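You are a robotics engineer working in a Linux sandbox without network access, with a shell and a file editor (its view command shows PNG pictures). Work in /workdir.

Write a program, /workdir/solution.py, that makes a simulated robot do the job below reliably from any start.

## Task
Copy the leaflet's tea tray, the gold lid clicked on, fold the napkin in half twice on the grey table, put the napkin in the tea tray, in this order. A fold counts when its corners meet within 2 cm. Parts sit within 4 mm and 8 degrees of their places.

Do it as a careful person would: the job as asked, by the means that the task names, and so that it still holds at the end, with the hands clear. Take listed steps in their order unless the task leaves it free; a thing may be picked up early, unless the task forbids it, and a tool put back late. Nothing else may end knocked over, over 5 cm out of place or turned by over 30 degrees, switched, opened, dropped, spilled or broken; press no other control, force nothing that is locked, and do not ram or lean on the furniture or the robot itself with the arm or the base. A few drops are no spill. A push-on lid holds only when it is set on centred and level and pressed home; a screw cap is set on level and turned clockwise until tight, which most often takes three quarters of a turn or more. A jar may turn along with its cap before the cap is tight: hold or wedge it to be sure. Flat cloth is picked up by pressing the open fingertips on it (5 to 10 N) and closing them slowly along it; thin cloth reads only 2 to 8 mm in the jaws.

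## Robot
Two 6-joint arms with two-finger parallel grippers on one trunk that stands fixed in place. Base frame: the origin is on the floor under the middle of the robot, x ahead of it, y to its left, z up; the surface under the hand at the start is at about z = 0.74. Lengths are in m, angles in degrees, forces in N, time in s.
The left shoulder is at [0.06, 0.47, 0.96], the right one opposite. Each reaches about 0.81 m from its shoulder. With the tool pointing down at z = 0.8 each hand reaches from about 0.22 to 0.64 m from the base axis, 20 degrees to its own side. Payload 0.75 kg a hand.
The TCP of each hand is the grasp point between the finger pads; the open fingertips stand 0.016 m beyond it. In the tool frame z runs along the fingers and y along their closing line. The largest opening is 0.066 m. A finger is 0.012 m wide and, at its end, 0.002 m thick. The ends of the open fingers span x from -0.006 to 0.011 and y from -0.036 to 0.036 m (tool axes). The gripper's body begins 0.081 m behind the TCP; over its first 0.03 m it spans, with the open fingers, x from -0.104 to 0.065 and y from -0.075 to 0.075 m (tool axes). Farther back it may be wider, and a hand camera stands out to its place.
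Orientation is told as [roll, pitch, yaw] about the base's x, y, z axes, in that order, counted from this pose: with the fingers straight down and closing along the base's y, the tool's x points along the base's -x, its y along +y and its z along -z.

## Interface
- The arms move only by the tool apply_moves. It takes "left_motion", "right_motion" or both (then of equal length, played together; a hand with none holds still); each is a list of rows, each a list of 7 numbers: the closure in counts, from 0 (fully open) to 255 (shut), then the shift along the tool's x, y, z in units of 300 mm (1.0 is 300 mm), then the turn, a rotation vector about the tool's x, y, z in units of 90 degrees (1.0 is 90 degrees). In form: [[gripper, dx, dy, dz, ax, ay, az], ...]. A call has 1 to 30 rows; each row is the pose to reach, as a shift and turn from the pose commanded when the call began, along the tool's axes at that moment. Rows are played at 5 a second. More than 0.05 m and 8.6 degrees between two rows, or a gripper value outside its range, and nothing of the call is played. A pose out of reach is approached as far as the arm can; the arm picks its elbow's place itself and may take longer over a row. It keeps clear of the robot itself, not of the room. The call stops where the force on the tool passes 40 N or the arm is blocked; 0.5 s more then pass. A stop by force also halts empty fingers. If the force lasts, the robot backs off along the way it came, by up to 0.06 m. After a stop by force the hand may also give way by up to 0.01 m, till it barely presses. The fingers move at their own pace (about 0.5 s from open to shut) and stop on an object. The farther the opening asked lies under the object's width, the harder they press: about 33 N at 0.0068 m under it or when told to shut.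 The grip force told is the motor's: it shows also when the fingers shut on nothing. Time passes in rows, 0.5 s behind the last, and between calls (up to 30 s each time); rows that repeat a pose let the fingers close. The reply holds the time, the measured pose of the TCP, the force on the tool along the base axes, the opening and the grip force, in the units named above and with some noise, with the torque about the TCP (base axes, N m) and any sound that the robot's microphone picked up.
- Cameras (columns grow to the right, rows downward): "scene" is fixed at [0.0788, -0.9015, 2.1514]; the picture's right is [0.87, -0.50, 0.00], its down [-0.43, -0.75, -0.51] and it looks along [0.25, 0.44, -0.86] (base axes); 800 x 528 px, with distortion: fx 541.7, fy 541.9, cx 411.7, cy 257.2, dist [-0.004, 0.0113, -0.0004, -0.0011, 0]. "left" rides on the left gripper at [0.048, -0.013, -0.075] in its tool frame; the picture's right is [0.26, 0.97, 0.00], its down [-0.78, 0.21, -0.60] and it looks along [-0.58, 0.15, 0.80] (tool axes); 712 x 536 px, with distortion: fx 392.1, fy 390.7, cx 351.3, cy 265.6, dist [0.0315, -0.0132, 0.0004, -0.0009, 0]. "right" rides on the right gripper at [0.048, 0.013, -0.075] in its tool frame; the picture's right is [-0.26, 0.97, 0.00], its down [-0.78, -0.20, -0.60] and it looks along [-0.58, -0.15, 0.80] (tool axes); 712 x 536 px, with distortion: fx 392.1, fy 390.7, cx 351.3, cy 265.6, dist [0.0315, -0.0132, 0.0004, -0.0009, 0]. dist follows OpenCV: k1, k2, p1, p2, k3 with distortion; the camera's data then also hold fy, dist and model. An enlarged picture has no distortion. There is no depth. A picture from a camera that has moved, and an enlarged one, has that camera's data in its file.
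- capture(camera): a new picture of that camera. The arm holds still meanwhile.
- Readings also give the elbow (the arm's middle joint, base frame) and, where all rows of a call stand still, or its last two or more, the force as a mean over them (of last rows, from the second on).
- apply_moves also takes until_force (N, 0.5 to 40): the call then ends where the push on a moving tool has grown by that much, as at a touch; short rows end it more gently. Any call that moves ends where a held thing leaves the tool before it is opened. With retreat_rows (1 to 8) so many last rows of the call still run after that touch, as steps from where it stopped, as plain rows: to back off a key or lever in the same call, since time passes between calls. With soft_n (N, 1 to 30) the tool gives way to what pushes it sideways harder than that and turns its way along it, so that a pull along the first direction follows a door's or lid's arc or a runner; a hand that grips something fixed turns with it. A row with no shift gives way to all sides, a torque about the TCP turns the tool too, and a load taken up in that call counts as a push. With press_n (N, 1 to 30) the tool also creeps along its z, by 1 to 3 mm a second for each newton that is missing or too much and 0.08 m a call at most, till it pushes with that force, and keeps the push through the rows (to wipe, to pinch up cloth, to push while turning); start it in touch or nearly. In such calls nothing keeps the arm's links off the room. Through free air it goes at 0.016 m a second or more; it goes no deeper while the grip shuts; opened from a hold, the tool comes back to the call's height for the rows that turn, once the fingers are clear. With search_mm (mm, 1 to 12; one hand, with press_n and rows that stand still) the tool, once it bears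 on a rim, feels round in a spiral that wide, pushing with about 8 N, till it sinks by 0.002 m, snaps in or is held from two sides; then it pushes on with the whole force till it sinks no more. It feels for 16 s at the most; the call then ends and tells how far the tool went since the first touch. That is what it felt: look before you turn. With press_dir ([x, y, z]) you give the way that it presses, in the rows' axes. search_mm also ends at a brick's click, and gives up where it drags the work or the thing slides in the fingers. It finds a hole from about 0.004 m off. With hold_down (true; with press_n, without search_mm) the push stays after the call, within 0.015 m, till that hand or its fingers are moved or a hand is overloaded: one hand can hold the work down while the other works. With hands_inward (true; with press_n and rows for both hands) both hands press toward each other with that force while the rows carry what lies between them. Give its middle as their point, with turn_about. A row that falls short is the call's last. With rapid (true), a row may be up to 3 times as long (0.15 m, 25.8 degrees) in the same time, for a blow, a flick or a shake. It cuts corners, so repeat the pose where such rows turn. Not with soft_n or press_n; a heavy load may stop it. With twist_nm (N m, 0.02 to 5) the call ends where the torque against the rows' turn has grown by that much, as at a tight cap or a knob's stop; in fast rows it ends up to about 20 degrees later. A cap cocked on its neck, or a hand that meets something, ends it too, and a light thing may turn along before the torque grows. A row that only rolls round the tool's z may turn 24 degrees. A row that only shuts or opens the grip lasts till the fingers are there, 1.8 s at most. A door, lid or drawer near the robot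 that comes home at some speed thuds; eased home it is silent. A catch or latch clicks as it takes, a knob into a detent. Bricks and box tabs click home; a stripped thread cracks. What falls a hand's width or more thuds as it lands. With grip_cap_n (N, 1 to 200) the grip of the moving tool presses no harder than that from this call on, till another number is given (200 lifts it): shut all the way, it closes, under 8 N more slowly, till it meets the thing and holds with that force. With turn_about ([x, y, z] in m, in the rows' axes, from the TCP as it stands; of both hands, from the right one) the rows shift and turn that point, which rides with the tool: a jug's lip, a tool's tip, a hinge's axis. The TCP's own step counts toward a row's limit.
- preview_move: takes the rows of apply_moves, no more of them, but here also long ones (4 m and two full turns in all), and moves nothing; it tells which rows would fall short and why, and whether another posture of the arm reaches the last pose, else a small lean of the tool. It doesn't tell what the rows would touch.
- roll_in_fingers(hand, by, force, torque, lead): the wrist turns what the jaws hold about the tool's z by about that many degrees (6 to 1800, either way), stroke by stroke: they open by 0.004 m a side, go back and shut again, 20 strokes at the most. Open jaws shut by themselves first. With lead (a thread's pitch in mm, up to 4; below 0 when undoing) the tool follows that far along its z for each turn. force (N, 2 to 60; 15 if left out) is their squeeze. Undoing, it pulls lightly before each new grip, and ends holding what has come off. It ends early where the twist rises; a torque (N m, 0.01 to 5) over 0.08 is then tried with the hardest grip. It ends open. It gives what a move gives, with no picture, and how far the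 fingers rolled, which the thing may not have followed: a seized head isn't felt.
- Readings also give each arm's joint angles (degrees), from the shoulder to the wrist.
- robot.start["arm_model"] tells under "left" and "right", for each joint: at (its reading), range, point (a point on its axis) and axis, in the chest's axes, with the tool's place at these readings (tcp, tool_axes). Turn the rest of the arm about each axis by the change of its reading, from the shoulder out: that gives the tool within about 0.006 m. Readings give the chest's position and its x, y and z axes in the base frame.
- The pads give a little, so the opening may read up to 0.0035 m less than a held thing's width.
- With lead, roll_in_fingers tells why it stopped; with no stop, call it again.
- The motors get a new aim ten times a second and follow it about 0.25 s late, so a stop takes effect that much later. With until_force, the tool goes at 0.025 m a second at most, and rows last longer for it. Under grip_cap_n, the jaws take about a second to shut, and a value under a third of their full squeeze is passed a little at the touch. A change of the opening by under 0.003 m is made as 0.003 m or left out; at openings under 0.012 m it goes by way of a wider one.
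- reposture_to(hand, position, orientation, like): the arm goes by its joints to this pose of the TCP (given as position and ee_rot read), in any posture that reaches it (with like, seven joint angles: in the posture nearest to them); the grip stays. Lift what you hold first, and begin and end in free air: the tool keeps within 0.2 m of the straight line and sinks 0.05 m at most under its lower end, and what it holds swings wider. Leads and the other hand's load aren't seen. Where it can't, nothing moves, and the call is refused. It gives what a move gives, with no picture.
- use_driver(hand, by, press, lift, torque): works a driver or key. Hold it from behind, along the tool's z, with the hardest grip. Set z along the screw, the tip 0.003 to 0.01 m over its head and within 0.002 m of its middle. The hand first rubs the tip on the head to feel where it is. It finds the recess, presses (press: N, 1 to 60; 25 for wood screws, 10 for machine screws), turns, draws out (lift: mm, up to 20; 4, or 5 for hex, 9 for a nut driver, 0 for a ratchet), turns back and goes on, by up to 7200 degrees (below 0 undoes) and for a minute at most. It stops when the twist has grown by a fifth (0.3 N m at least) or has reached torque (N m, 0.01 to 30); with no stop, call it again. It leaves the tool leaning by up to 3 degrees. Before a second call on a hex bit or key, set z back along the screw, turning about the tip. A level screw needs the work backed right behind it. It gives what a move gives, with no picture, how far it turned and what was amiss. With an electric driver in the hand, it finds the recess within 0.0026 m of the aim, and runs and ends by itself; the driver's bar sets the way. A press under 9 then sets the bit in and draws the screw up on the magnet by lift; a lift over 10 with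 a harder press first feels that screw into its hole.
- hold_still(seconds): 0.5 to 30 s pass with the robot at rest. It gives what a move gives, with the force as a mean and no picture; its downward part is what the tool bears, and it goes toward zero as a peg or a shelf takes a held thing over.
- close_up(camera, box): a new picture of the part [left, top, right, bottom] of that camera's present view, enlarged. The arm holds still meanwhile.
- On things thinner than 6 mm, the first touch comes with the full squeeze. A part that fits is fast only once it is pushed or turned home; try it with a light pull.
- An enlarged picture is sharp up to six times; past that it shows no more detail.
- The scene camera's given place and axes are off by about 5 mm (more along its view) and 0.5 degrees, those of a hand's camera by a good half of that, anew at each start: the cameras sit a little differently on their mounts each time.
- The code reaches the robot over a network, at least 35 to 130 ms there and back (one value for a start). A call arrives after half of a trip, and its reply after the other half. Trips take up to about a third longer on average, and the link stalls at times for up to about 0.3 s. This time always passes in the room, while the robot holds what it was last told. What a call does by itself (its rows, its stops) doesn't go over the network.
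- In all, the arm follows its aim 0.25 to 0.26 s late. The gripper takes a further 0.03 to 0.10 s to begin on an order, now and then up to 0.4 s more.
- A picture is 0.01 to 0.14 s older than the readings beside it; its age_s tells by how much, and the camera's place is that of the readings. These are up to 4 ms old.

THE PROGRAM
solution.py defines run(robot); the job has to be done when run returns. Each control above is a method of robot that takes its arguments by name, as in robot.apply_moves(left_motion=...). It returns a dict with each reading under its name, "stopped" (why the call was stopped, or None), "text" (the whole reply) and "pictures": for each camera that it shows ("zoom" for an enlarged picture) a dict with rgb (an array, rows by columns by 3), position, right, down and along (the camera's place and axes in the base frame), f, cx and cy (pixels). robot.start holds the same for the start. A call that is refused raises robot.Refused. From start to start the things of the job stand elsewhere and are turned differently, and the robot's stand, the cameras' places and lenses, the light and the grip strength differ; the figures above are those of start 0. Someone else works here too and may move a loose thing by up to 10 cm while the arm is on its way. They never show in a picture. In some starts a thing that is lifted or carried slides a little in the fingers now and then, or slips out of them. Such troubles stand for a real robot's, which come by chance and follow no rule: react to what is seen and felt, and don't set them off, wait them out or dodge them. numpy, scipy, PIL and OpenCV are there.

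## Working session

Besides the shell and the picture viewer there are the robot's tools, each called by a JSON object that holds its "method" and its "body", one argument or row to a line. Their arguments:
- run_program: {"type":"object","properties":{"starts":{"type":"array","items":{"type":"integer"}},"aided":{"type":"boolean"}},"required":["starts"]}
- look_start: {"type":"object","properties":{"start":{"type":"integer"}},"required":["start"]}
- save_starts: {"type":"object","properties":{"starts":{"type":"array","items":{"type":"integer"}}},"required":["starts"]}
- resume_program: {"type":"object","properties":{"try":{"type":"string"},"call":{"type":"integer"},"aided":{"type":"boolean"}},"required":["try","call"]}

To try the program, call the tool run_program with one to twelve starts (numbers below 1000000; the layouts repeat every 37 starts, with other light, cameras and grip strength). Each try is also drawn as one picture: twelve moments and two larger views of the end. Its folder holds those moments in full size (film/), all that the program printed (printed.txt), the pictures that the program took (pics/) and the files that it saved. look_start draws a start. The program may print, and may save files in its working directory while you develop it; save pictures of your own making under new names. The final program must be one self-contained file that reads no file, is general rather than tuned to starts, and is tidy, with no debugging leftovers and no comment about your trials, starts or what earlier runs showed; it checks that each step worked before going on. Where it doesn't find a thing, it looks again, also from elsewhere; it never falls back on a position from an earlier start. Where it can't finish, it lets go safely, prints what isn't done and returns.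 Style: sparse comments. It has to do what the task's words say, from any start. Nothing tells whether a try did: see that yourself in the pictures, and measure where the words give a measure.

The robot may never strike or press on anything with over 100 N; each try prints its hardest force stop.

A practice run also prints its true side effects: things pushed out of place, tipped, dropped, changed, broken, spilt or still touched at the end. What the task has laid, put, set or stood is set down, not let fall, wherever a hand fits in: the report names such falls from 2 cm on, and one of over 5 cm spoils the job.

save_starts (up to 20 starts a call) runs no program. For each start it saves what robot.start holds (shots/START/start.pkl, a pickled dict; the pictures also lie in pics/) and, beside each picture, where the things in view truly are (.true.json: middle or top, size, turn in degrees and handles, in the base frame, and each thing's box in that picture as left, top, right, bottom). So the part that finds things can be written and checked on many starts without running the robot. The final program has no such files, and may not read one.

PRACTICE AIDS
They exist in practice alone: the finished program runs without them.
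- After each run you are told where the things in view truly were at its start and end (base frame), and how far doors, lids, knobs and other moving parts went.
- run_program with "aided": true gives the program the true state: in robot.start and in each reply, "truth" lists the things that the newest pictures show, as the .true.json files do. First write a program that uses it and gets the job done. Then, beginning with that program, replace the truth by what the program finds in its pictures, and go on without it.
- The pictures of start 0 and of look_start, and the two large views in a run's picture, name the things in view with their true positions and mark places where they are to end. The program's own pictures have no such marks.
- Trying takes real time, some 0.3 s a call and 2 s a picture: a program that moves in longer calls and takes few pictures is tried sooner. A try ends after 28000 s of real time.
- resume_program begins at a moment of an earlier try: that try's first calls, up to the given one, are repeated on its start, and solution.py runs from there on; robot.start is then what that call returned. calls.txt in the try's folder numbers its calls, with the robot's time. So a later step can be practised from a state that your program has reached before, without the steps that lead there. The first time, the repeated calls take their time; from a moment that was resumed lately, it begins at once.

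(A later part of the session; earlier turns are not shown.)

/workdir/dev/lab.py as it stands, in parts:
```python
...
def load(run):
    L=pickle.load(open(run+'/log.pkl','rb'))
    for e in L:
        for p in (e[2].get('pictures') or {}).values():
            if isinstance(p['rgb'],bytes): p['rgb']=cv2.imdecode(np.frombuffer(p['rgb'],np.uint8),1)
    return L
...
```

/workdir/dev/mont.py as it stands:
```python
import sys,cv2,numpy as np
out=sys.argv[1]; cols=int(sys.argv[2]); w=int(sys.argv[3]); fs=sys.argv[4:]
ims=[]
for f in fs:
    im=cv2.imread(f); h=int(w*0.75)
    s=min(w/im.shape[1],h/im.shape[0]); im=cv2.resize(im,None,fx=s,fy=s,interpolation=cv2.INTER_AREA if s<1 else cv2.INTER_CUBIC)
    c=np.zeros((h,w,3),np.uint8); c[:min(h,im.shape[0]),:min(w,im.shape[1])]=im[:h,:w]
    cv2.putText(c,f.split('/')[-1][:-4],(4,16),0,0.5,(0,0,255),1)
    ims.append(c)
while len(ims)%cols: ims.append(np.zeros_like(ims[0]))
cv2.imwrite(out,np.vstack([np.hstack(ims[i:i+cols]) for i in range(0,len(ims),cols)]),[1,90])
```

{"method": "run_program", "body": {
  "starts": [49,86,123,160,197,234,271],
  "aided": true
}}

```text
start 49: the program ran to its end; ended at 196 s after 119 calls; force stops 0; side effects: none; picture: runs/016_start49/film.png
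truly, at the start (base frame, m): small tea cup middle [0.302, 0.528, 0.767], turned -171.0 degrees; small tea cup middle [0.642, 0.343, 0.767], turned 64.0 degrees; honey pot middle [0.728, 0.306, 0.777], turned -121.0 degrees; honey pot lid middle [0.284, 0.393, 0.754], turned 155.0 degrees; tea caddy middle [0.428, 0.483, 0.773], turned 168.0 degrees; tea strainer middle [0.464, 0.576, 0.754], turned -94.0 degrees; caddy lid middle [0.5, 0.399, 0.748], turned -68.0 degrees; napkin middle [0.458, 0.088, 0.74], its own corners [[0.283, 0.267, 0.741], [0.283, -0.077, 0.741], [0.624, -0.084, 0.741], [0.625, 0.26, 0.741]], 100% lying open; grey table top [0.585, 0.06, 0.74], turned -90.0 degrees; tea tray top [0.396, -0.285, 0.746], turned -90.0 degrees; tea tray middle [0.44, -0.285, 0.749], turned -90.0 degrees
truly, at the end (base frame, m): small tea cup middle [0.302, 0.528, 0.767], turned -171.0 degrees; small tea cup middle [0.642, 0.343, 0.767], turned 64.0 degrees; honey pot middle [0.728, 0.306, 0.777], turned -121.0 degrees; tea caddy middle [0.428, 0.483, 0.773], turned 168.0 degrees; tea strainer middle [0.464, 0.576, 0.754], turned -94.0 degrees; caddy lid middle [0.5, 0.399, 0.748], turned -68.0 degrees; napkin middle [0.407, 0.008, 0.749], its own corners [[0.32, 0.023, 0.741], [0.437, 0.029, 0.742], [0.345, 0.113, 0.742], [0.275, 0.117, 0.741]], 37% lying open; grey table top [0.585, 0.06, 0.74], turned -90.0 degrees; tea tray top [0.396, -0.285, 0.746], turned -90.0 degrees; tea tray middle [0.44, -0.285, 0.749], turned -90.0 degrees; tea tray leaflet middle [0.783, -0.22, 0.873], turned -79.0 degrees

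start 86: the program ran to its end; ended at 218 s after 145 calls; force stops 0; side effects: none; picture: runs/016_start86/film.png
truly, at the start (base frame, m): small tea cup middle [0.302, 0.528, 0.767], turned -171.0 degrees; small tea cup middle [0.642, 0.343, 0.767], turned 64.0 degrees; honey pot middle [0.728, 0.306, 0.777], turned -121.0 degrees; honey pot lid middle [0.284, 0.393, 0.754], turned 155.0 degrees; tea caddy middle [0.428, 0.484, 0.773], turned 168.0 degrees; tea strainer middle [0.464, 0.576, 0.754], turned -94.0 degrees; caddy lid middle [0.5, 0.4, 0.748], turned -68.0 degrees; napkin middle [0.458, 0.088, 0.74], its own corners [[0.283, 0.267, 0.741], [0.283, -0.076, 0.741], [0.624, -0.083, 0.741], [0.624, 0.26, 0.741]], 100% lying open; grey table top [0.585, 0.06, 0.74], turned -90.0 degrees; tea tray top [0.397, -0.285, 0.746], turned -90.0 degrees; tea tray middle [0.44, -0.285, 0.749], turned -90.0 degrees
truly, at the end (base frame, m): small tea cup middle [0.302, 0.528, 0.767], turned -171.0 degrees; small tea cup middle [0.642, 0.343, 0.767], turned 64.0 degrees; honey pot middle [0.728, 0.306, 0.777], turned -121.0 degrees; honey pot lid middle [0.284, 0.393, 0.754], turned 155.0 degrees; tea caddy middle [0.428, 0.484, 0.773], turned 168.0 degrees; tea strainer middle [0.464, 0.576, 0.754], turned -94.0 degrees; caddy lid middle [0.5, 0.4, 0.748], turned -68.0 degrees; napkin middle [0.41, 0.044, 0.755], its own corners [[0.354, 0.13, 0.748], [0.368, -0.036, 0.742], [0.32, 0.13, 0.741], [0.443, 0.044, 0.741]], 30% lying open; grey table top [0.585, 0.06, 0.74], turned -90.0 degrees; tea tray top [0.397, -0.285, 0.746], turned -90.0 degrees; tea tray middle [0.44, -0.285, 0.749], turned -90.0 degrees; tea tray leaflet middle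 [0.783, -0.22, 0.873], turned -79.0 degrees

start 123: the program ran to its end; ended at 210 s after 149 calls; force stops 0; side effects: none; picture: runs/016_start123/film.png
truly, at the start (base frame, m): small tea cup middle [0.302, 0.528, 0.767], turned -171.0 degrees; small tea cup middle [0.642, 0.343, 0.767], turned 64.0 degrees; honey pot middle [0.728, 0.306, 0.777], turned -121.0 degrees; honey pot lid middle [0.284, 0.393, 0.754], turned 155.0 degrees; tea caddy middle [0.428, 0.483, 0.773], turned 168.0 degrees; tea strainer middle [0.464, 0.576, 0.754], turned -94.0 degrees; caddy lid middle [0.5, 0.399, 0.748], turned -68.0 degrees; napkin middle [0.458, 0.088, 0.74], its own corners [[0.283, 0.267, 0.741], [0.283, -0.077, 0.741], [0.624, -0.084, 0.741], [0.625, 0.26, 0.741]], 100% lying open; grey table top [0.585, 0.06, 0.74], turned -90.0 degrees; tea tray top [0.396, -0.285, 0.746], turned -90.0 degrees; tea tray middle [0.44, -0.285, 0.749], turned -90.0 degrees
truly, at the end (base frame, m): small tea cup middle [0.302, 0.528, 0.767], turned -171.0 degrees; small tea cup middle [0.642, 0.343, 0.767], turned 64.0 degrees; honey pot middle [0.728, 0.306, 0.777], turned -121.0 degrees; honey pot lid middle [0.284, 0.393, 0.754], turned 155.0 degrees; tea caddy middle [0.428, 0.483, 0.773], turned 168.0 degrees; tea strainer middle [0.464, 0.576, 0.754], turned -94.0 degrees; caddy lid middle [0.5, 0.399, 0.748], turned -68.0 degrees; napkin middle [0.404, 0.068, 0.743], its own corners [[0.303, 0.23, 0.741], [0.37, -0.09, 0.742], [0.378, -0.113, 0.741], [0.302, 0.217, 0.741]], 50% lying open; grey table top [0.585, 0.06, 0.74], turned -90.0 degrees; tea tray top [0.396, -0.285, 0.746], turned -90.0 degrees; tea tray middle [0.44, -0.285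, 0.749], turned -90.0 degrees; tea tray leaflet middle [0.783, -0.22, 0.873], turned -79.0 degrees

start 160: the program ran to its end; ended at 180 s after 119 calls; force stops 0; side effects: none; picture: runs/016_start160/film.png
truly, at the start (base frame, m): small tea cup middle [0.302, 0.528, 0.767], turned -171.0 degrees; small tea cup middle [0.642, 0.343, 0.767], turned 64.0 degrees; honey pot middle [0.728, 0.306, 0.777], turned -121.0 degrees; honey pot lid middle [0.284, 0.393, 0.754], turned 155.0 degrees; tea caddy middle [0.428, 0.484, 0.773], turned 168.0 degrees; tea strainer middle [0.464, 0.576, 0.754], turned -94.0 degrees; caddy lid middle [0.5, 0.4, 0.748], turned -68.0 degrees; napkin middle [0.458, 0.088, 0.74], its own corners [[0.283, 0.267, 0.741], [0.283, -0.076, 0.741], [0.624, -0.083, 0.741], [0.624, 0.26, 0.741]], 100% lying open; grey table top [0.585, 0.06, 0.74], turned -90.0 degrees; tea tray top [0.397, -0.285, 0.746], turned -90.0 degrees; tea tray middle [0.44, -0.285, 0.749], turned -90.0 degrees
truly, at the end (base frame, m): small tea cup middle [0.302, 0.528, 0.767], turned -171.0 degrees; small tea cup middle [0.642, 0.343, 0.767], turned 64.0 degrees; honey pot middle [0.728, 0.306, 0.777], turned -121.0 degrees; honey pot lid middle [0.284, 0.393, 0.754], turned 155.0 degrees; tea caddy middle [0.428, 0.484, 0.773], turned 168.0 degrees; tea strainer middle [0.464, 0.576, 0.754], turned -94.0 degrees; caddy lid middle [0.5, 0.4, 0.748], turned -68.0 degrees; napkin middle [0.391, 0.023, 0.75], its own corners [[0.391, -0.022, 0.74], [0.427, 0.026, 0.752], [0.354, 0.122, 0.742], [0.365, 0.161, 0.741]], 29% lying open; grey table top [0.585, 0.06, 0.74], turned -90.0 degrees; tea tray top [0.397, -0.285, 0.746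], turned -90.0 degrees; tea tray middle [0.44, -0.285, 0.749], turned -90.0 degrees; tea tray leaflet middle [0.783, -0.22, 0.873], turned -79.0 degrees

start 197: the program ran to its end; ended at 187 s after 121 calls; force stops 0; side effects: none; picture: runs/016_start197/film.png
truly, at the start (base frame, m): small tea cup middle [0.302, 0.528, 0.767], turned -171.0 degrees; small tea cup middle [0.642, 0.343, 0.767], turned 64.0 degrees; honey pot middle [0.728, 0.306, 0.777], turned -121.0 degrees; honey pot lid middle [0.284, 0.393, 0.754], turned 155.0 degrees; tea caddy middle [0.428, 0.484, 0.773], turned 168.0 degrees; tea strainer middle [0.464, 0.576, 0.754], turned -94.0 degrees; caddy lid middle [0.5, 0.4, 0.748], turned -68.0 degrees; napkin middle [0.458, 0.088, 0.74], its own corners [[0.283, 0.267, 0.741], [0.283, -0.076, 0.741], [0.624, -0.083, 0.741], [0.624, 0.26, 0.741]], 100% lying open; grey table top [0.585, 0.06, 0.74], turned -90.0 degrees; tea tray top [0.397, -0.285, 0.746], turned -90.0 degrees; tea tray middle [0.44, -0.285, 0.749], turned -90.0 degrees
truly, at the end (base frame, m): small tea cup middle [0.302, 0.528, 0.767], turned -171.0 degrees; small tea cup middle [0.642, 0.343, 0.767], turned 64.0 degrees; honey pot middle [0.728, 0.306, 0.777], turned -121.0 degrees; honey pot lid middle [0.284, 0.393, 0.754], turned 155.0 degrees; tea caddy middle [0.428, 0.484, 0.773], turned 168.0 degrees; tea strainer middle [0.464, 0.576, 0.754], turned -94.0 degrees; caddy lid middle [0.5, 0.4, 0.748], turned -68.0 degrees; napkin middle [0.392, 0.016, 0.751], its own corners [[0.36, 0.015, 0.742], [0.472, -0.068, 0.748], [0.353, 0.113, 0.753], [0.319, 0.14, 0.741]], 29% lying open; grey table top [0.585, 0.06, 0.74], turned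 -90.0 degrees; tea tray top [0.397, -0.285, 0.746], turned -90.0 degrees; tea tray middle [0.44, -0.285, 0.749], turned -90.0 degrees; tea tray leaflet middle [0.783, -0.22, 0.873], turned -79.0 degrees

start 234: the program ran to its end; ended at 205 s after 139 calls; force stops 0; side effects: none; picture: runs/016_start234/film.png
truly, at the start (base frame, m): small tea cup middle [0.302, 0.528, 0.767], turned -171.0 degrees; small tea cup middle [0.642, 0.343, 0.767], turned 64.0 degrees; honey pot middle [0.728, 0.306, 0.777], turned -121.0 degrees; honey pot lid middle [0.284, 0.393, 0.754], turned 155.0 degrees; tea caddy middle [0.428, 0.483, 0.773], turned 168.0 degrees; tea strainer middle [0.464, 0.576, 0.754], turned -94.0 degrees; caddy lid middle [0.5, 0.399, 0.748], turned -68.0 degrees; napkin middle [0.458, 0.088, 0.74], its own corners [[0.283, 0.267, 0.741], [0.283, -0.077, 0.741], [0.624, -0.084, 0.741], [0.625, 0.26, 0.741]], 100% lying open; grey table top [0.585, 0.06, 0.74], turned -90.0 degrees; tea tray top [0.396, -0.285, 0.746], turned -90.0 degrees; tea tray middle [0.44, -0.285, 0.749], turned -90.0 degrees
truly, at the end (base frame, m): small tea cup middle [0.302, 0.528, 0.767], turned -171.0 degrees; small tea cup middle [0.642, 0.343, 0.767], turned 64.0 degrees; honey pot middle [0.728, 0.306, 0.777], turned -121.0 degrees; honey pot lid middle [0.284, 0.393, 0.754], turned 155.0 degrees; tea caddy middle [0.428, 0.483, 0.773], turned 168.0 degrees; tea strainer middle [0.464, 0.576, 0.754], turned -94.0 degrees; caddy lid middle [0.5, 0.399, 0.748], turned -68.0 degrees; napkin middle [0.427, 0.06, 0.747], its own corners [[0.361, 0.212, 0.741], [0.451, -0.045, 0.775], [0.452, -0.045, 0.741], [0.294, 0.192, 0.741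]], 48% lying open; grey table top [0.585, 0.06, 0.74], turned -90.0 degrees; tea tray top [0.396, -0.285, 0.746], turned -90.0 degrees; tea tray middle [0.44, -0.285, 0.749], turned -90.0 degrees; tea tray leaflet middle [0.783, -0.22, 0.873], turned -79.0 degrees

start 271: the program ran to its end; ended at 247 s after 174 calls; force stops 0; side effects: none; picture: runs/016_start271/film.png
truly, at the start (base frame, m): small tea cup middle [0.302, 0.528, 0.767], turned -171.0 degrees; small tea cup middle [0.642, 0.343, 0.767], turned 64.0 degrees; honey pot middle [0.728, 0.306, 0.777], turned -121.0 degrees; honey pot lid middle [0.284, 0.393, 0.754], turned 155.0 degrees; tea caddy middle [0.428, 0.483, 0.773], turned 168.0 degrees; tea strainer middle [0.464, 0.576, 0.754], turned -94.0 degrees; caddy lid middle [0.5, 0.399, 0.748], turned -68.0 degrees; napkin middle [0.458, 0.088, 0.74], its own corners [[0.283, 0.267, 0.741], [0.283, -0.077, 0.741], [0.624, -0.084, 0.741], [0.625, 0.26, 0.741]], 100% lying open; grey table top [0.585, 0.06, 0.74], turned -90.0 degrees; tea tray top [0.396, -0.285, 0.746], turned -90.0 degrees; tea tray middle [0.44, -0.285, 0.749], turned -90.0 degrees
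truly, at the end (base frame, m): small tea cup middle [0.302, 0.528, 0.767], turned -171.0 degrees; small tea cup middle [0.642, 0.343, 0.767], turned 64.0 degrees; honey pot middle [0.728, 0.306, 0.777], turned -121.0 degrees; honey pot lid middle [0.284, 0.393, 0.754], turned 155.0 degrees; tea caddy middle [0.428, 0.483, 0.773], turned 168.0 degrees; tea strainer middle [0.464, 0.576, 0.754], turned -94.0 degrees; caddy lid middle [0.5, 0.399, 0.748], turned -68.0 degrees; napkin middle [0.393, 0.006, 0.749], its own corners [[0.366, 0.013, 0.741], [0.408, 0.001, 0.743], [0.365, 0.105, 0.745], [0.344, 0.106, 0.741]], 30% lying open; grey table top [0.585, 0.06, 0.74], turned -90.0 degrees; tea tray top [0.396, -0.285, 0.746], turned -90.0 degrees; tea tray middle [0.44, -0.285, 0.749], turned -90.0 degrees; tea tray leaflet middle [0.783, -0.22, 0.873], turned -79.0 degrees
```

```bash
cd /workdir; for s in 49 86 123 160 197 234 271; do echo == $s; grep -E "pinched|   g |fold 1 done|TRY|\] up \[|STOP|fold 2 done GAPS" runs/016_start$s/log.txt | sed -e 's/F \[.*\] roll/roll/' | cut -c1-170; done
```

```text
== 49
[34 63] pinched right tips [339.0, -39.0, 748.0] open 0.0022 roll 0.1
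[34 63]    g 53
[34 63] pinched left tips [329.0, 247.0, 744.0] open 0.0022 roll -0.1
[34 63]    g 51
[63 103] fold 1 done GAPS [[-89, 7, -3], [-103, -14, -1], [-11, -320, -2], [-25, -341, 0]] open 0.61 top 0.772
[63 103] fold 1 done [[410, 236, 744], [399, -84, 742], [296, -98, 741], [321, 243, 741]] 0.61 0.772 {}
[76 131] TRY -0.005 3 0.05 7
[78 139] pinched left tips [322.0, -65.0, 746.0] open 0.002 roll 0.7
[78 139]    g 27
[78 139] pinched right tips [478.0, -57.0, 748.0] open 0.0024 roll 3.0
[78 139]    g 38
[87 145] up [[402, 212, 745], [393, -49, 825], [304, -50, 825], [311, 228, 741]] 0.53 0.846 {}
[112 182] fold 2 done GAPS [[-45, 94, 0], [-92, 84, 0], [117, 6, 1], [70, -4, 1]] open 0.37 top 0.79
== 86
[34 61] pinched right tips [333.0, -44.0, 743.0] open 0.0 roll -2.6
[34 61]    g 47
[34 61] pinched left tips [319.0, 249.0, 744.0] open 0.002 roll 1.3
[34 61]    g 39
[53 85] pinched right tips [353.0, -32.0, 743.0] open 0.002 roll -0.4
[53 85]    g 53
[53 85] pinched left tips [357.0, 243.0, 743.0] open 0.0 roll 0.7
[53 85]    g 55
[80 119] fold 1 done GAPS [[149, 144, -5], [-136, -67, -7], [143, 1, 3], [-142, -210, 1]] open 0.33 top 0.804
[80 119] fold 1 done [[277, -61, 746], [420, -60, 749], [284, -127, 742], [426, 83, 741]] 0.33 0.804 {}
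[94 146] TRY -0.005 6 0.05 7
[100 154] pinched left tips [298.0, -68.0, 748.0] open 0.0496 roll 5.7
[100 154]    g 50
[100 154] pinched right tips [467.0, -46.0, 758.0] open 0.05 roll 7.2
[100 154]    g 25
[109 160] up [[282, -78, 823], [429, -64, 784], [271, -98, 805], [414, 63, 741]] 0.25 0.845 {}
[134 193] fold 2 done GAPS [[89, -86, -7], [-48, 166, -1], [14, -166, -6], [-123, 86, 0]] open 0.3 top 0.792
== 123
[35 65] pinched right tips [307.0, -45.0, 743.0] open 0.0018 roll -1.7
[35 65]    g 19
[35 65] pinched left tips [310.0, 244.0, 743.0] open 0.0015 roll 2.3
[35 65]    g 28
[64 96] fold 1 done GAPS [[-30, -14, 0], [-12, -25, -15], [-3, -332, 15], [15, -343, 0]] open 0.58 top 0.76
[64 96] fold 1 done [[340, 239, 741], [337, -93, 756], [325, -118, 741], [310, 225, 741]] 0.58 0.76 {}
[79 127] TRY -0.005 3 0.066 7
[82 130] pinched left tips [349.0, -88.0, 749.0] open 0.0655 roll 2.3
[82 130]    g 26
[82 130] pinched right tips [473.0, -79.0, 748.0] open 0.0658 roll 3.5
[82 130]    g 30
[91 137] up [[339, 238, 741], [334, -57, 838], [356, -116, 749], [309, 222, 741]] 0.53 0.843 {}
[102 156] TRY -0.005 6 0.06 7
[108 164] pinched left tips [347.0, -77.0, 748.0] open 0.0596 roll 5.9
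[108 164]    g 35
[108 164] pinched right tips [485.0, -71.0, 755.0] open 0.0596 roll 6.7
[108 164]    g 29
[117 170] up [[309, 233, 741], [341, -62, 828], [378, -104, 741], [307, 219, 741]] 0.47 0.841 {}
[128 189] TRY -0.005 2 0.05 10
[134 195] pinched left tips [348.0, -90.0, 754.0] open 0.0497 roll 1.4
[134 195]    g 19
[134 195] pinched right tips [477.0, -59.0, 746.0] open 0.0497 roll 2.3
[134 195]    g 19
[143 201] up [[307, 228, 741], [379, -87, 747], [386, -109, 741], [305, 214, 741]] 0.46 0.843 {}
== 160
[33 62] pinched right tips [338.0, -46.0, 743.0] open 0.0022 roll 0.0
[33 62]    g 49
[33 62] pinched left tips [339.0, 244.0, 743.0] open 0.0022 roll 0.4
[33 62]    g 57
[62 92] fold 1 done GAPS [[-101, -5, 0], [-97, -12, -2], [-12, -336, 2], [-8, -343, 0]] open 0.61 top 0.774
[62 92] fold 1 done [[418, 251, 741], [406, -85, 743], [309, -97, 741], [317, 246, 741]] 0.61 0.774 {}
[77 123] TRY -0.005 1 0.055 10
[80 131] pinched left tips [340.0, -63.0, 745.0] open 0.0022 roll -1.8
[80 131]    g 28
[80 131] pinched right tips [498.0, -46.0, 742.0] open 0.0018 roll 3.3
[80 131]    g 47
[89 137] up [[394, 236, 741], [399, -62, 840], [313, -54, 817], [288, 214, 741]] 0.51 0.844 {}
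[114 168] fold 2 done GAPS [[-26, 183, 1], [-73, 96, -10], [36, 48, 12], [-11, -39, 1]] open 0.29 top 0.788
== 197
[34 60] pinched right tips [336.0, -44.0, 742.0] open 0.0022 roll -0.9
[34 60]    g 50
[34 60] pinched left tips [326.0, 248.0, 743.0] open 0.0022 roll -0.4
[34 60]    g 48
[63 90] fold 1 done GAPS [[-81, 0, 0], [-90, -5, -1], [4, -338, 1], [-5, -343, 0]] open 0.56 top 0.759
[63 90] fold 1 done [[414, 242, 741], [418, -96, 742], [328, -101, 741], [333, 242, 741]] 0.56 0.759 {}
[76 118] TRY -0.005 4 0.055 5
[80 127] pinched left tips [361.0, -65.0, 744.0] open 0.0019 roll 1.5
[80 127]    g 31
[80 127] pinched right tips [488.0, -55.0, 742.0] open 0.0025 roll 4.2
[80 127]    g 43
[89 133] up [[413, 219, 741], [434, -61, 850], [335, -50, 845], [332, 225, 741]] 0.46 0.866 {}
[114 174] fold 2 done GAPS [[-41, 125, -1], [-119, 181, 5], [112, -83, 6], [34, -27, 12]] open 0.29 top 0.779
== 234
[32 57] pinched right tips [340.0, -45.0, 742.0] open 0.0022 roll -0.1
[32 57]    g 54
[32 57] pinched left tips [333.0, 249.0, 743.0] open 0.0022 roll -0.3
[32 57]    g 55
[61 86] fold 1 done GAPS [[-50, -9, -1], [-118, -8, -1], [34, -336, 0], [-34, -335, 0]] open 0.6 top 0.76
[61 86] fold 1 done [[398, 247, 742], [432, -89, 742], [314, -97, 741], [348, 238, 741]] 0.6 0.76 {}
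[76 117] TRY 0.006 0 0.05 14
[78 123]    call 78 STOPPED stopped in row 22 (right hand): the held thing left the tool; the commanded pose is now the measured one
[78 123] pinched left tips [354.0, -60.0, 745.0] open 0.0036 roll -3.1
[78 123]    g 32
[78 123] pinched right tips [494.0, -43.0, 742.0] open 0.0046 roll 1.1
[78 123]    g 49
[87 129] up [[372, 220, 741], [438, -71, 846], [395, -109, 741], [301, 208, 741]] 0.52 0.852 {}
[98 149] TRY -0.005 4 0.06 10
[102 158] pinched left tips [337.0, -69.0, 743.0] open 0.0 roll 0.3
[102 158]    g 21
[102 158] pinched right tips [474.0, -28.0, 742.0] open 0.0036 roll 4.9
[102 158]    g 50
[111 164] up [[366, 215, 741], [433, -61, 861], [443, -74, 748], [297, 200, 741]] 0.46 0.872 {}
[122 183] TRY -0.005 8 0.06 10
[124 190] pinched left tips [336.0, -65.0, 743.0] open 0.0 roll 4.8
[124 190]    g 24
[124 190] pinched right tips [444.0, -24.0, 742.0] open 0.0043 roll 8.6
[124 190]    g 49
[133 197] up [[362, 211, 741], [457, -28, 880], [455, -39, 789], [294, 192, 741]] 0.45 0.89 {}
== 271
[34 61] pinched right tips [343.0, -41.0, 743.0] open 0.0022 roll -0.8
[34 61]    g 57
[34 61] pinched left tips [336.0, 246.0, 743.0] open 0.0025 roll -0.0
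[34 61]    g 56
[63 92] fold 1 done GAPS [[-97, -33, 0], [-87, -36, -1], [70, -330, 1], [80, -333, 0]] open 0.61 top 0.758
[63 92] fold 1 done [[362, 273, 741], [432, -57, 742], [345, -93, 741], [265, 240, 741]] 0.61 0.758 {}
[77 118] TRY -0.008 4 0.06 10
[83 126] pinched left tips [362.0, -58.0, 756.0] open 0.0599 roll 3.0
[83 126]    g 26
[83 126] pinched right tips [488.0, -35.0, 748.0] open 0.0599 roll 4.2
[83 126]    g 16
[92 133] up [[362, 273, 741], [432, -57, 742], [345, -93, 741], [265, 240, 741]] 0.61 0.758 {}
[103 153] TRY -0.008 7 0.066 10
[109 161] pinched left tips [358.0, -44.0, 748.0] open 0.0658 roll 6.8
[109 161]    g 41
[109 161] pinched right tips [489.0, -32.0, 744.0] open 0.0658 roll 6.6
[109 161]    g 19
[118 167] up [[368, 272, 741], [437, -61, 746], [332, -75, 741], [266, 240, 741]] 0.54 0.834 {}
[129 187] TRY -0.005 2 0.05 10
[133 192] pinched left tips [363.0, -58.0, 744.0] open 0.0498 roll 2.0
[133 192]    g 27
[133 192] pinched right tips [467.0, -44.0, 744.0] open 0.0501 roll 2.1
[133 192]    g 18
[142 198] up [[375, 262, 741], [430, -55, 806], [327, -54, 818], [271, 234, 741]] 0.51 0.847 {}
[167 234] fold 2 done GAPS [[-22, 93, 0], [-43, 104, 2], [42, -12, 2], [21, -1, 4]] open 0.3 top 0.776
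```

```bash
cd /workdir; sed -n '/lifted right/,/fold 1 done \[/p' runs/016_start160/log.txt | cut -c1-200 | head -40; ls runs/016_start160/pics/*.png | sed -n 14,40p | xargs -n1 basename | tr '\n' ' '; python dev/mont.py dev/n013.jpg 4 400 $(ls runs/016_start160/pics/*.png | sed -n 16,31p); python - <<'E'
import pickle
L=pickle.load(open('/workdir/runs/016_start271/log.pkl','rb'))
for n,kw,d,l in L:
    if d.get('n') in (83,84): print(d['n'],n,{k:(len(v) if 'motion' in k else v) for k,v in kw.items()},d['text'][-500:])
E
```

```text
[35 65] lifted right tips [348.0, -54.0, 758.0] open 0.0022 F [0.8, 2.3, -0.2] roll 0.1
[36 66] lifted left tips [342.0, 250.0, 763.0] open 0.0022 F [-0.5, 0.2, -0.5] roll -0.1
[38 66] lifted [[344, 267, 751], [337, -73, 741], [613, -86, 741], [619, 258, 741]] 0.86 0.777 {}
[40 72] fold 1 hang right tips [300.0, -71.0, 1050.0] open 0.0022 F [0.5, 1.7, -1.9] roll -0.3
[40 72] fold 1 hang left tips [300.0, 231.0, 1050.0] open 0.0022 F [1.0, -0.3, -2.1] roll 0.1
[41 72] fold 1 hang [[301, 249, 1040], [292, -90, 1030], [305, -96, 756], [299, 245, 759]] 0.08 1.066 {}
[42 78] fold 1 turn right tips [511.0, -70.0, 838.0] open 0.0022 F [-7.0, -5.3, -0.5] roll 0.1
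[42 78] fold 1 turn left tips [512.0, 230.0, 839.0] open 0.0022 F [-5.7, 2.2, 0.6] roll 0.4
[43 78] fold 1 turn [[514, 246, 828], [502, -90, 819], [309, -97, 741], [317, 246, 741]] 0.66 0.854 {}
[44 78]   low corner right [366. -48.] off [56. 43.] unseen True
[45 78]   low corner left [370. 214.] off [ 60. -37.] unseen True
[46 81] fold 1 back right tips [469.0, -70.0, 810.0] open 0.0022 F [6.3, 4.6, -1.2] roll -0.0
[46 81] fold 1 back left tips [474.0, 232.0, 810.0] open 0.0022 F [4.0, -2.2, -1.4] roll 0.2
[47 81] fold 1 back [[475, 248, 799], [460, -89, 791], [309, -97, 741], [317, 246, 741]] 0.66 0.824 {}
[50 84] fold 1 laid right tips [425.0, -69.0, 755.0] open 0.0022 F [1.2, 1.3, 3.8] roll 0.1
[50 84] fold 1 laid left tips [429.0, 233.0, 755.0] open 0.0022 F [1.1, 0.1, 2.5] roll 0.4
[51 84] fold 1 laid [[430, 249, 743], [410, -87, 742], [309, -97, 741], [317, 246, 741]] 0.61 0.769 {}
[57 89] fold 1 opened right tips [422.0, -70.0, 751.0] open 0.0551 F [-0.7, -0.3, 1.2] roll 0.2
[57 89] fold 1 opened left tips [427.0, 233.0, 752.0] open 0.0551 F [-0.2, -0.2, 1.3] roll 0.2
[58 89] fold 1 opened [[418, 251, 741], [406, -85, 743], [309, -97, 741], [317, 246, 741]] 0.61 0.774 {}
[62 92] fold 1 done GAPS [[-101, -5, 0], [-97, -12, -2], [-12, -336, 2], [-8, -343, 0]] open 0.61 top 0.774
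[62 92] fold 1 done [[418, 251, 741], [406, -85, 743], [309, -97, 741], [317, 246, 741]] 0.61 0.774 {}
[83 134] lifted right tips [473.0, -42.0, 751.0] open 0.0018 F [-2.4, -4.9, -0.3] roll -1.1
[85 134]    out of reach right [482. -42. 796.] 0.598 [46. 66. 29. -2. 83. 47.]
[85 134]    out of reach right [483. -43. 806.] 0.599 [46. 66. 28. -2. 85. 47.]
[85 134]    out of reach right [485. -43. 816.] 0.6 [46. 66. 27. -2. 86. 47.]
[85 134]    out of reach right [487. -43. 825.] 0.602 [46. 66. 24. -2. 88. 47.]
[85 134]    out of reach right [489. -43. 835.] 0.603 [46. 66. 22. -2. 90. 47.]
[85 134]    out of reach right [490. -43. 841.] 0.604 [45. 67. 19. -2. 92. 47.]
[85 134]    out of reach right [491. -44. 844.] 0.605 [45. 68. 18. -2. 93. 47.]
[85 134]    out of reach right [491. -44. 845.] 0.605 [45. 68. 17. -2. 93. 47.]
[87 137] up right tips [483.0, -48.0, 833.0] open 0.0018 F [4.5, 5.2, -0.7] roll -0.0
[88 137] up left tips [333.0, -40.0, 830.0] open 0.0022 F [0.8, 0.1, -2.6] roll -0.0
[89 137] up [[394, 236, 741], [399, -62, 840], [313, -54, 817], [288, 214, 741]] 0.51 0.844 {}
[92 146] fold 2 hang right tips [301.0, -47.0, 1053.0] open 0.0018 F [2.1, 3.5, 0.4] roll 0.2
[92 146] fold 2 hang left tips [302.0, 108.0, 1053.0] open 0.0022 F [3.1, -3.4, 0.4] roll 0.5
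[93 146] fold 2 hang [[397, -23, 741], [304, 12, 977], [288, 125, 1041], [277, 141, 761]] 0.13 1.067 {}
[94 153] fold 2 turn right tips [513.0, -47.0, 842.0] open 0.0018 F [-2.0, -2.9, 0.7] roll 14.9
[94 153] fold 2 turn left tips [511.0, 107.0, 841.0] open 0.0022 F [-4.2, 2.6, 0.4] roll 0.3
[95 153] fold 2 turn [[391, -22, 741], [533, 8, 767], [500, 122, 829], [350, 158, 741]] 0.37 0.855 {}
036_right.png 038_left.png 047_right.png 048_left.png 052_zoom.png 055_zoom.png 056_right.png 057_left.png 059_zoom.png 060_right.png 061_left.png 064_zoom.png 065_right.png 066_left.png 071_zoom.png 075_right.png 076_left.png 080_zoom.png 083_right.png 087_left.png 090_right.png 093_right.png 104_right.png 105_left.png 107_right.png 108_left.png 109_zoom.png 83 apply_moves {'left_motion': 25, 'right_motion': 25, 'press_n': 10, 'press_dir': [0.325, -0.073, 0.943]} 897, -0.0411, 0.764]
right_ee_rot: [2.1, -3.1, 17.7]
right_wrist_force: [7.9, 8.6, -2.7]
right_ft_torque: [-0.04, 0.08, 0.03]
right_opening: 0.0599
right_finger_force: 0.0
right_joint angles: [44.8, 67.2, 0.0, 33.9, 0.4, 75.2, 26.9]
right_elbow: [0.2732, -0.259, 1.021]
left joints allow a turn about the tool's z of: [30.0, -80.0]
right joints allow a turn about the tool's z of: [140.0, -200.0]
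chest position: [-0.0002, -0.0, 0.9599]
chest axes: [[1.0, 0.0, 0.0], [0.0, 1.0, 0.0], [0.0, 0.0, 1.0]]
84 apply_moves {'left_motion': 8, 'right_motion': 8} , -0.0271, 0.7953]
right_ee_rot: [-1.7, -3.6, 17.7]
right_wrist_force: [-0.4, -0.5, -1.8]
right_ft_torque: [0.08, 0.01, 0.07]
right_opening: 0.0
right_finger_force: 25.9
right_joint angles: [48.4, 65.3, 0.0, 31.8, -3.3, 80.7, 31.1]
right_elbow: [0.258, -0.2479, 1.032]
left joints allow a turn about the tool's z of: [270.0, -70.0]
right joints allow a turn about the tool's z of: [140.0, -200.0]
chest position: [-0.0002, -0.0, 0.9599]
chest axes: [[1.0, 0.0, 0.0], [0.0, 1.0, 0.0], [0.0, 0.0, 1.0]]
```

View /workdir/dev/n013.jpg

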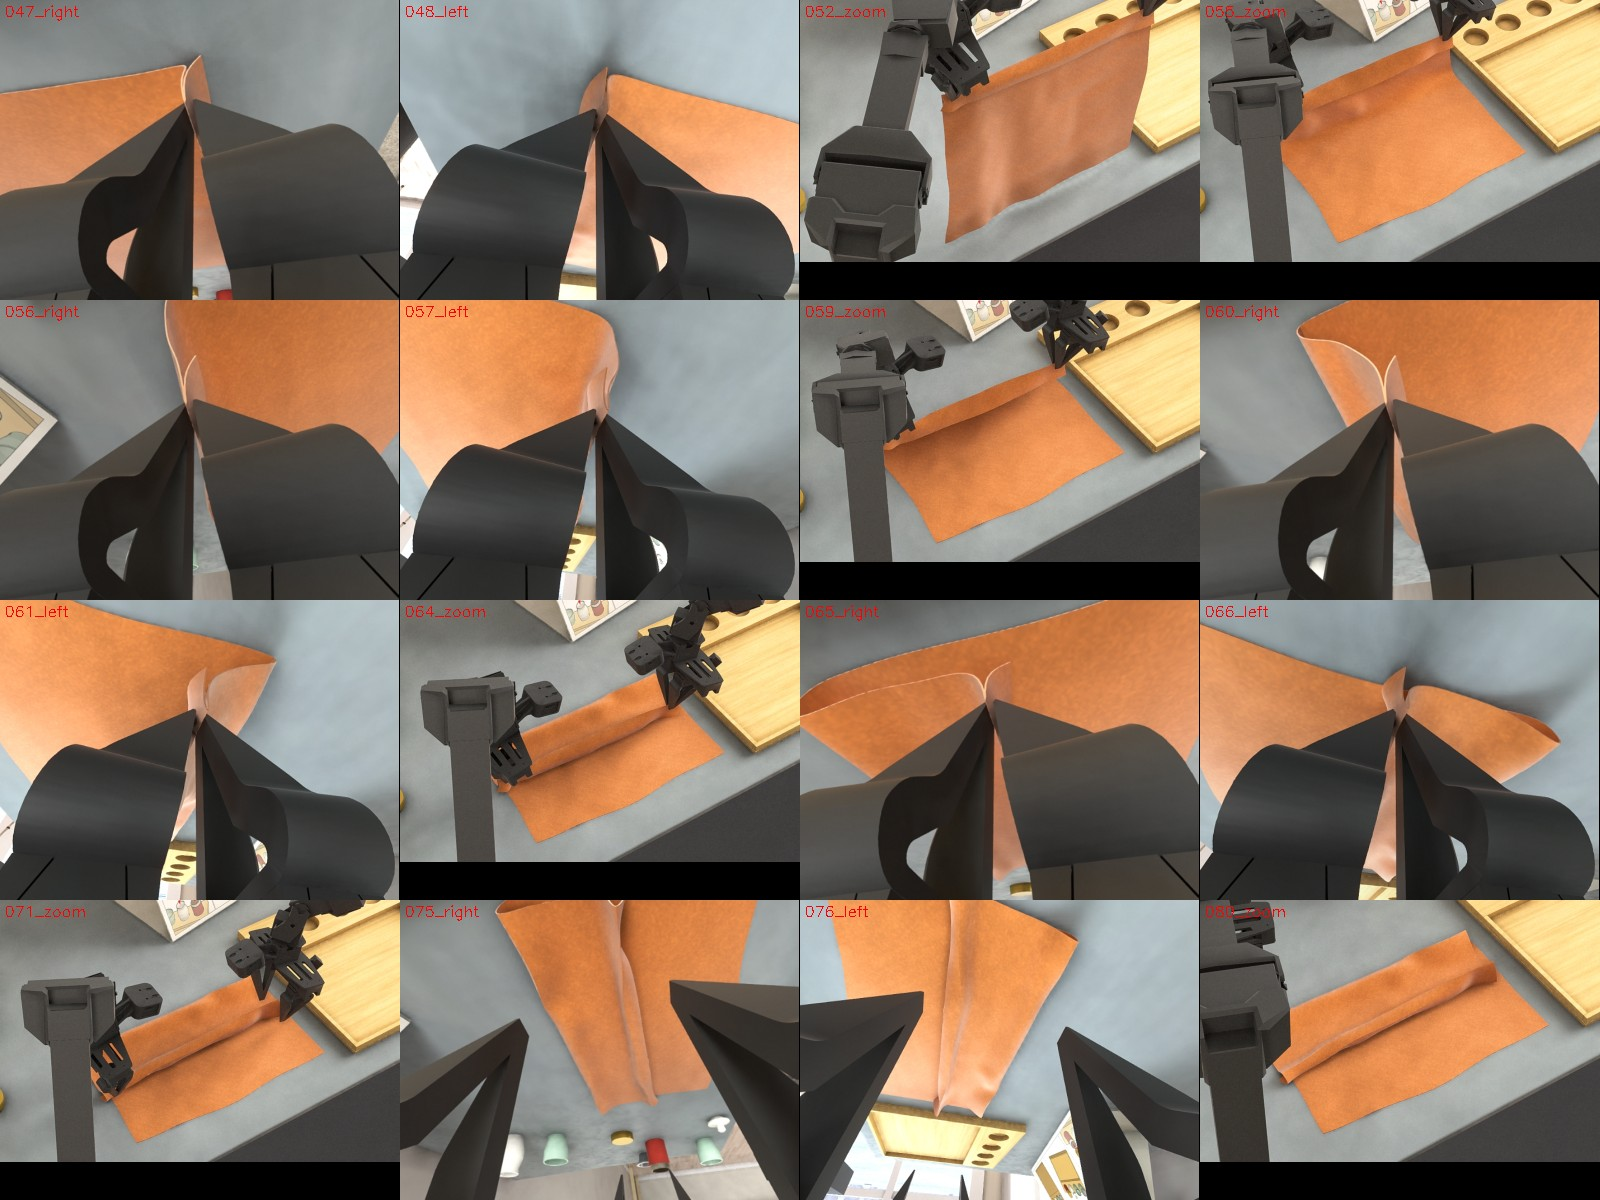

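```bash
cd /workdir; sed -n '/over right/,/fold 1 done \[/p' runs/016_start123/log.txt | cut -c1-200 | grep -E "over|lifted|\[\[|laid" | head -24; python dev/mont.py dev/n014.jpg 4 400 $(ls runs/016_start123/pics/*.png | sed -n '16,18p;25,26p;29,31p') $(ls runs/016_start86/pics/*.png | sed -n '16,17p') $(ls runs/016_start197/pics/*.png | sed -n '16,17p;25,26p;29,30p'); python - <<'E'
import pickle
L=pickle.load(open('/workdir/runs/016_start271/log.pkl','rb'))
for n,kw,d,l in L:
    if d.get('n') in (83,): print(d['n'],l['time'],d['text'][:700], d['stopped'])
E
```

```text
[33 59] over right tips [298.0, -50.0, 753.0] open 0.03 F [0.9, 0.4, 1.4] roll -1.5
[34 60] over left tips [293.0, 248.0, 752.0] open 0.03 F [-1.9, 0.3, 1.7] roll 1.7
[37 68] lifted right tips [313.0, -50.0, 759.0] open 0.0018 F [-0.9, 0.9, -0.7] roll 0.4
[38 68] lifted left tips [310.0, 250.0, 763.0] open 0.0015 F [0.1, -1.5, -0.6] roll -0.4
[40 68] lifted [[313, 262, 776], [308, -74, 766], [597, -104, 741], [621, 240, 741]] 0.93 0.779 {}
[43 75] fold 1 hang [[302, 243, 1091], [296, -92, 1084], [301, -114, 769], [293, 229, 757]] 0.07 1.094 {}
[45 82] fold 1 turn [[515, 240, 881], [506, -91, 873], [328, -117, 741], [308, 226, 741]] 0.65 0.884 {}
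[49 85] fold 1 back [[436, 237, 841], [419, -97, 835], [325, -118, 741], [311, 226, 741]] 0.58 0.844 {}
[52 89] fold 1 laid right tips [369.0, -71.0, 754.0] open 0.0018 F [1.2, 0.8, 0.7] roll -0.3
[52 89] fold 1 laid left tips [376.0, 227.0, 754.0] open 0.0015 F [0.7, -0.1, 1.6] roll -0.1
[53 89] fold 1 laid [[379, 239, 767], [363, -96, 761], [325, -118, 741], [310, 224, 741]] 0.58 0.77 {}
[60 93] fold 1 opened [[351, 232, 770], [337, -93, 756], [325, -118, 741], [310, 225, 741]] 0.58 0.77 {}
[64 96] fold 1 done GAPS [[-30, -14, 0], [-12, -25, -15], [-3, -332, 15], [15, -343, 0]] open 0.58 top 0.76
[64 96] fold 1 done [[340, 239, 741], [337, -93, 756], [325, -118, 741], [310, 225, 741]] 0.58 0.76 {}
[81 129] over right tips [471.0, -80.0, 753.0] open 0.0658 F [-4.5, -4.3, 1.7] roll 3.0
[84 133] lifted left tips [346.0, -52.0, 757.0] open 0.002 F [-0.7, 2.7, 0.0] roll 0.6
[85 134] lifted right tips [468.0, -52.0, 756.0] open 0.0017 F [4.0, 3.1, -1.3] roll -0.6
[91 137] up [[339, 238, 741], [334, -57, 838], [356, -116, 749], [309, 222, 741]] 0.53 0.843 {}
[100 150] end [[330.0, -114.0], [508.0, -98.0]]
[105 161] over left tips [346.0, -77.0, 748.0] open 0.0599 F [-2.1, 6.2, 0.9] roll 6.1
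[107 163] over right tips [484.0, -74.0, 754.0] open 0.0596 F [-2.1, -2.1, -0.9] roll 6.2
[110 166] lifted left tips [349.0, -52.0, 755.0] open 0.0017 F [-0.7, 2.8, -0.8] roll 1.2
[111 167] lifted right tips [479.0, -45.0, 762.0] open 0.0015 F [4.7, 5.5, -0.1] roll -0.4
[117 170] up [[309, 233, 741], [341, -62, 828], [378, -104, 741], [307, 219, 741]] 0.47 0.841 {}
83 125.3 time: 126.5
left_position: [0.3558, -0.064, 0.7698]
left_ee_rot: [0.3, -33.9, 15.3]
left_wrist_force: [-1.5, 5.5, 0.9]
left_ft_torque: [0.04, 0.01, 0.02]
left_opening: 0.0599
left_finger_force: 0.1
left_joint angles: [71.5, 70.7, 0.0, 32.3, -34.7, 77.8, 94.7]
left_elbow: [0.156, 0.1831, 1.0031]
left hand out of reach, approached as far as the arm can: row 3 (row 3: joint 2 at its end (1 is at the shoulder); short by 0.0 m and 0.0 degrees)
right_position: [0.4897, -0.0411, 0.764]
right_ee_rot: [2.1, -3.1, 17.7]
right_wrist_force: [7.9, 8.6, -2.7]
right_ft_torque: [-0.04, 0.08, 0.03]
right_opening: 0.0599
right_finger_force: 0.0
right_joint angles: [44.8, 67.2, 0.0, 33.9, 0.4, 75.2, 26.9]
righ None
```

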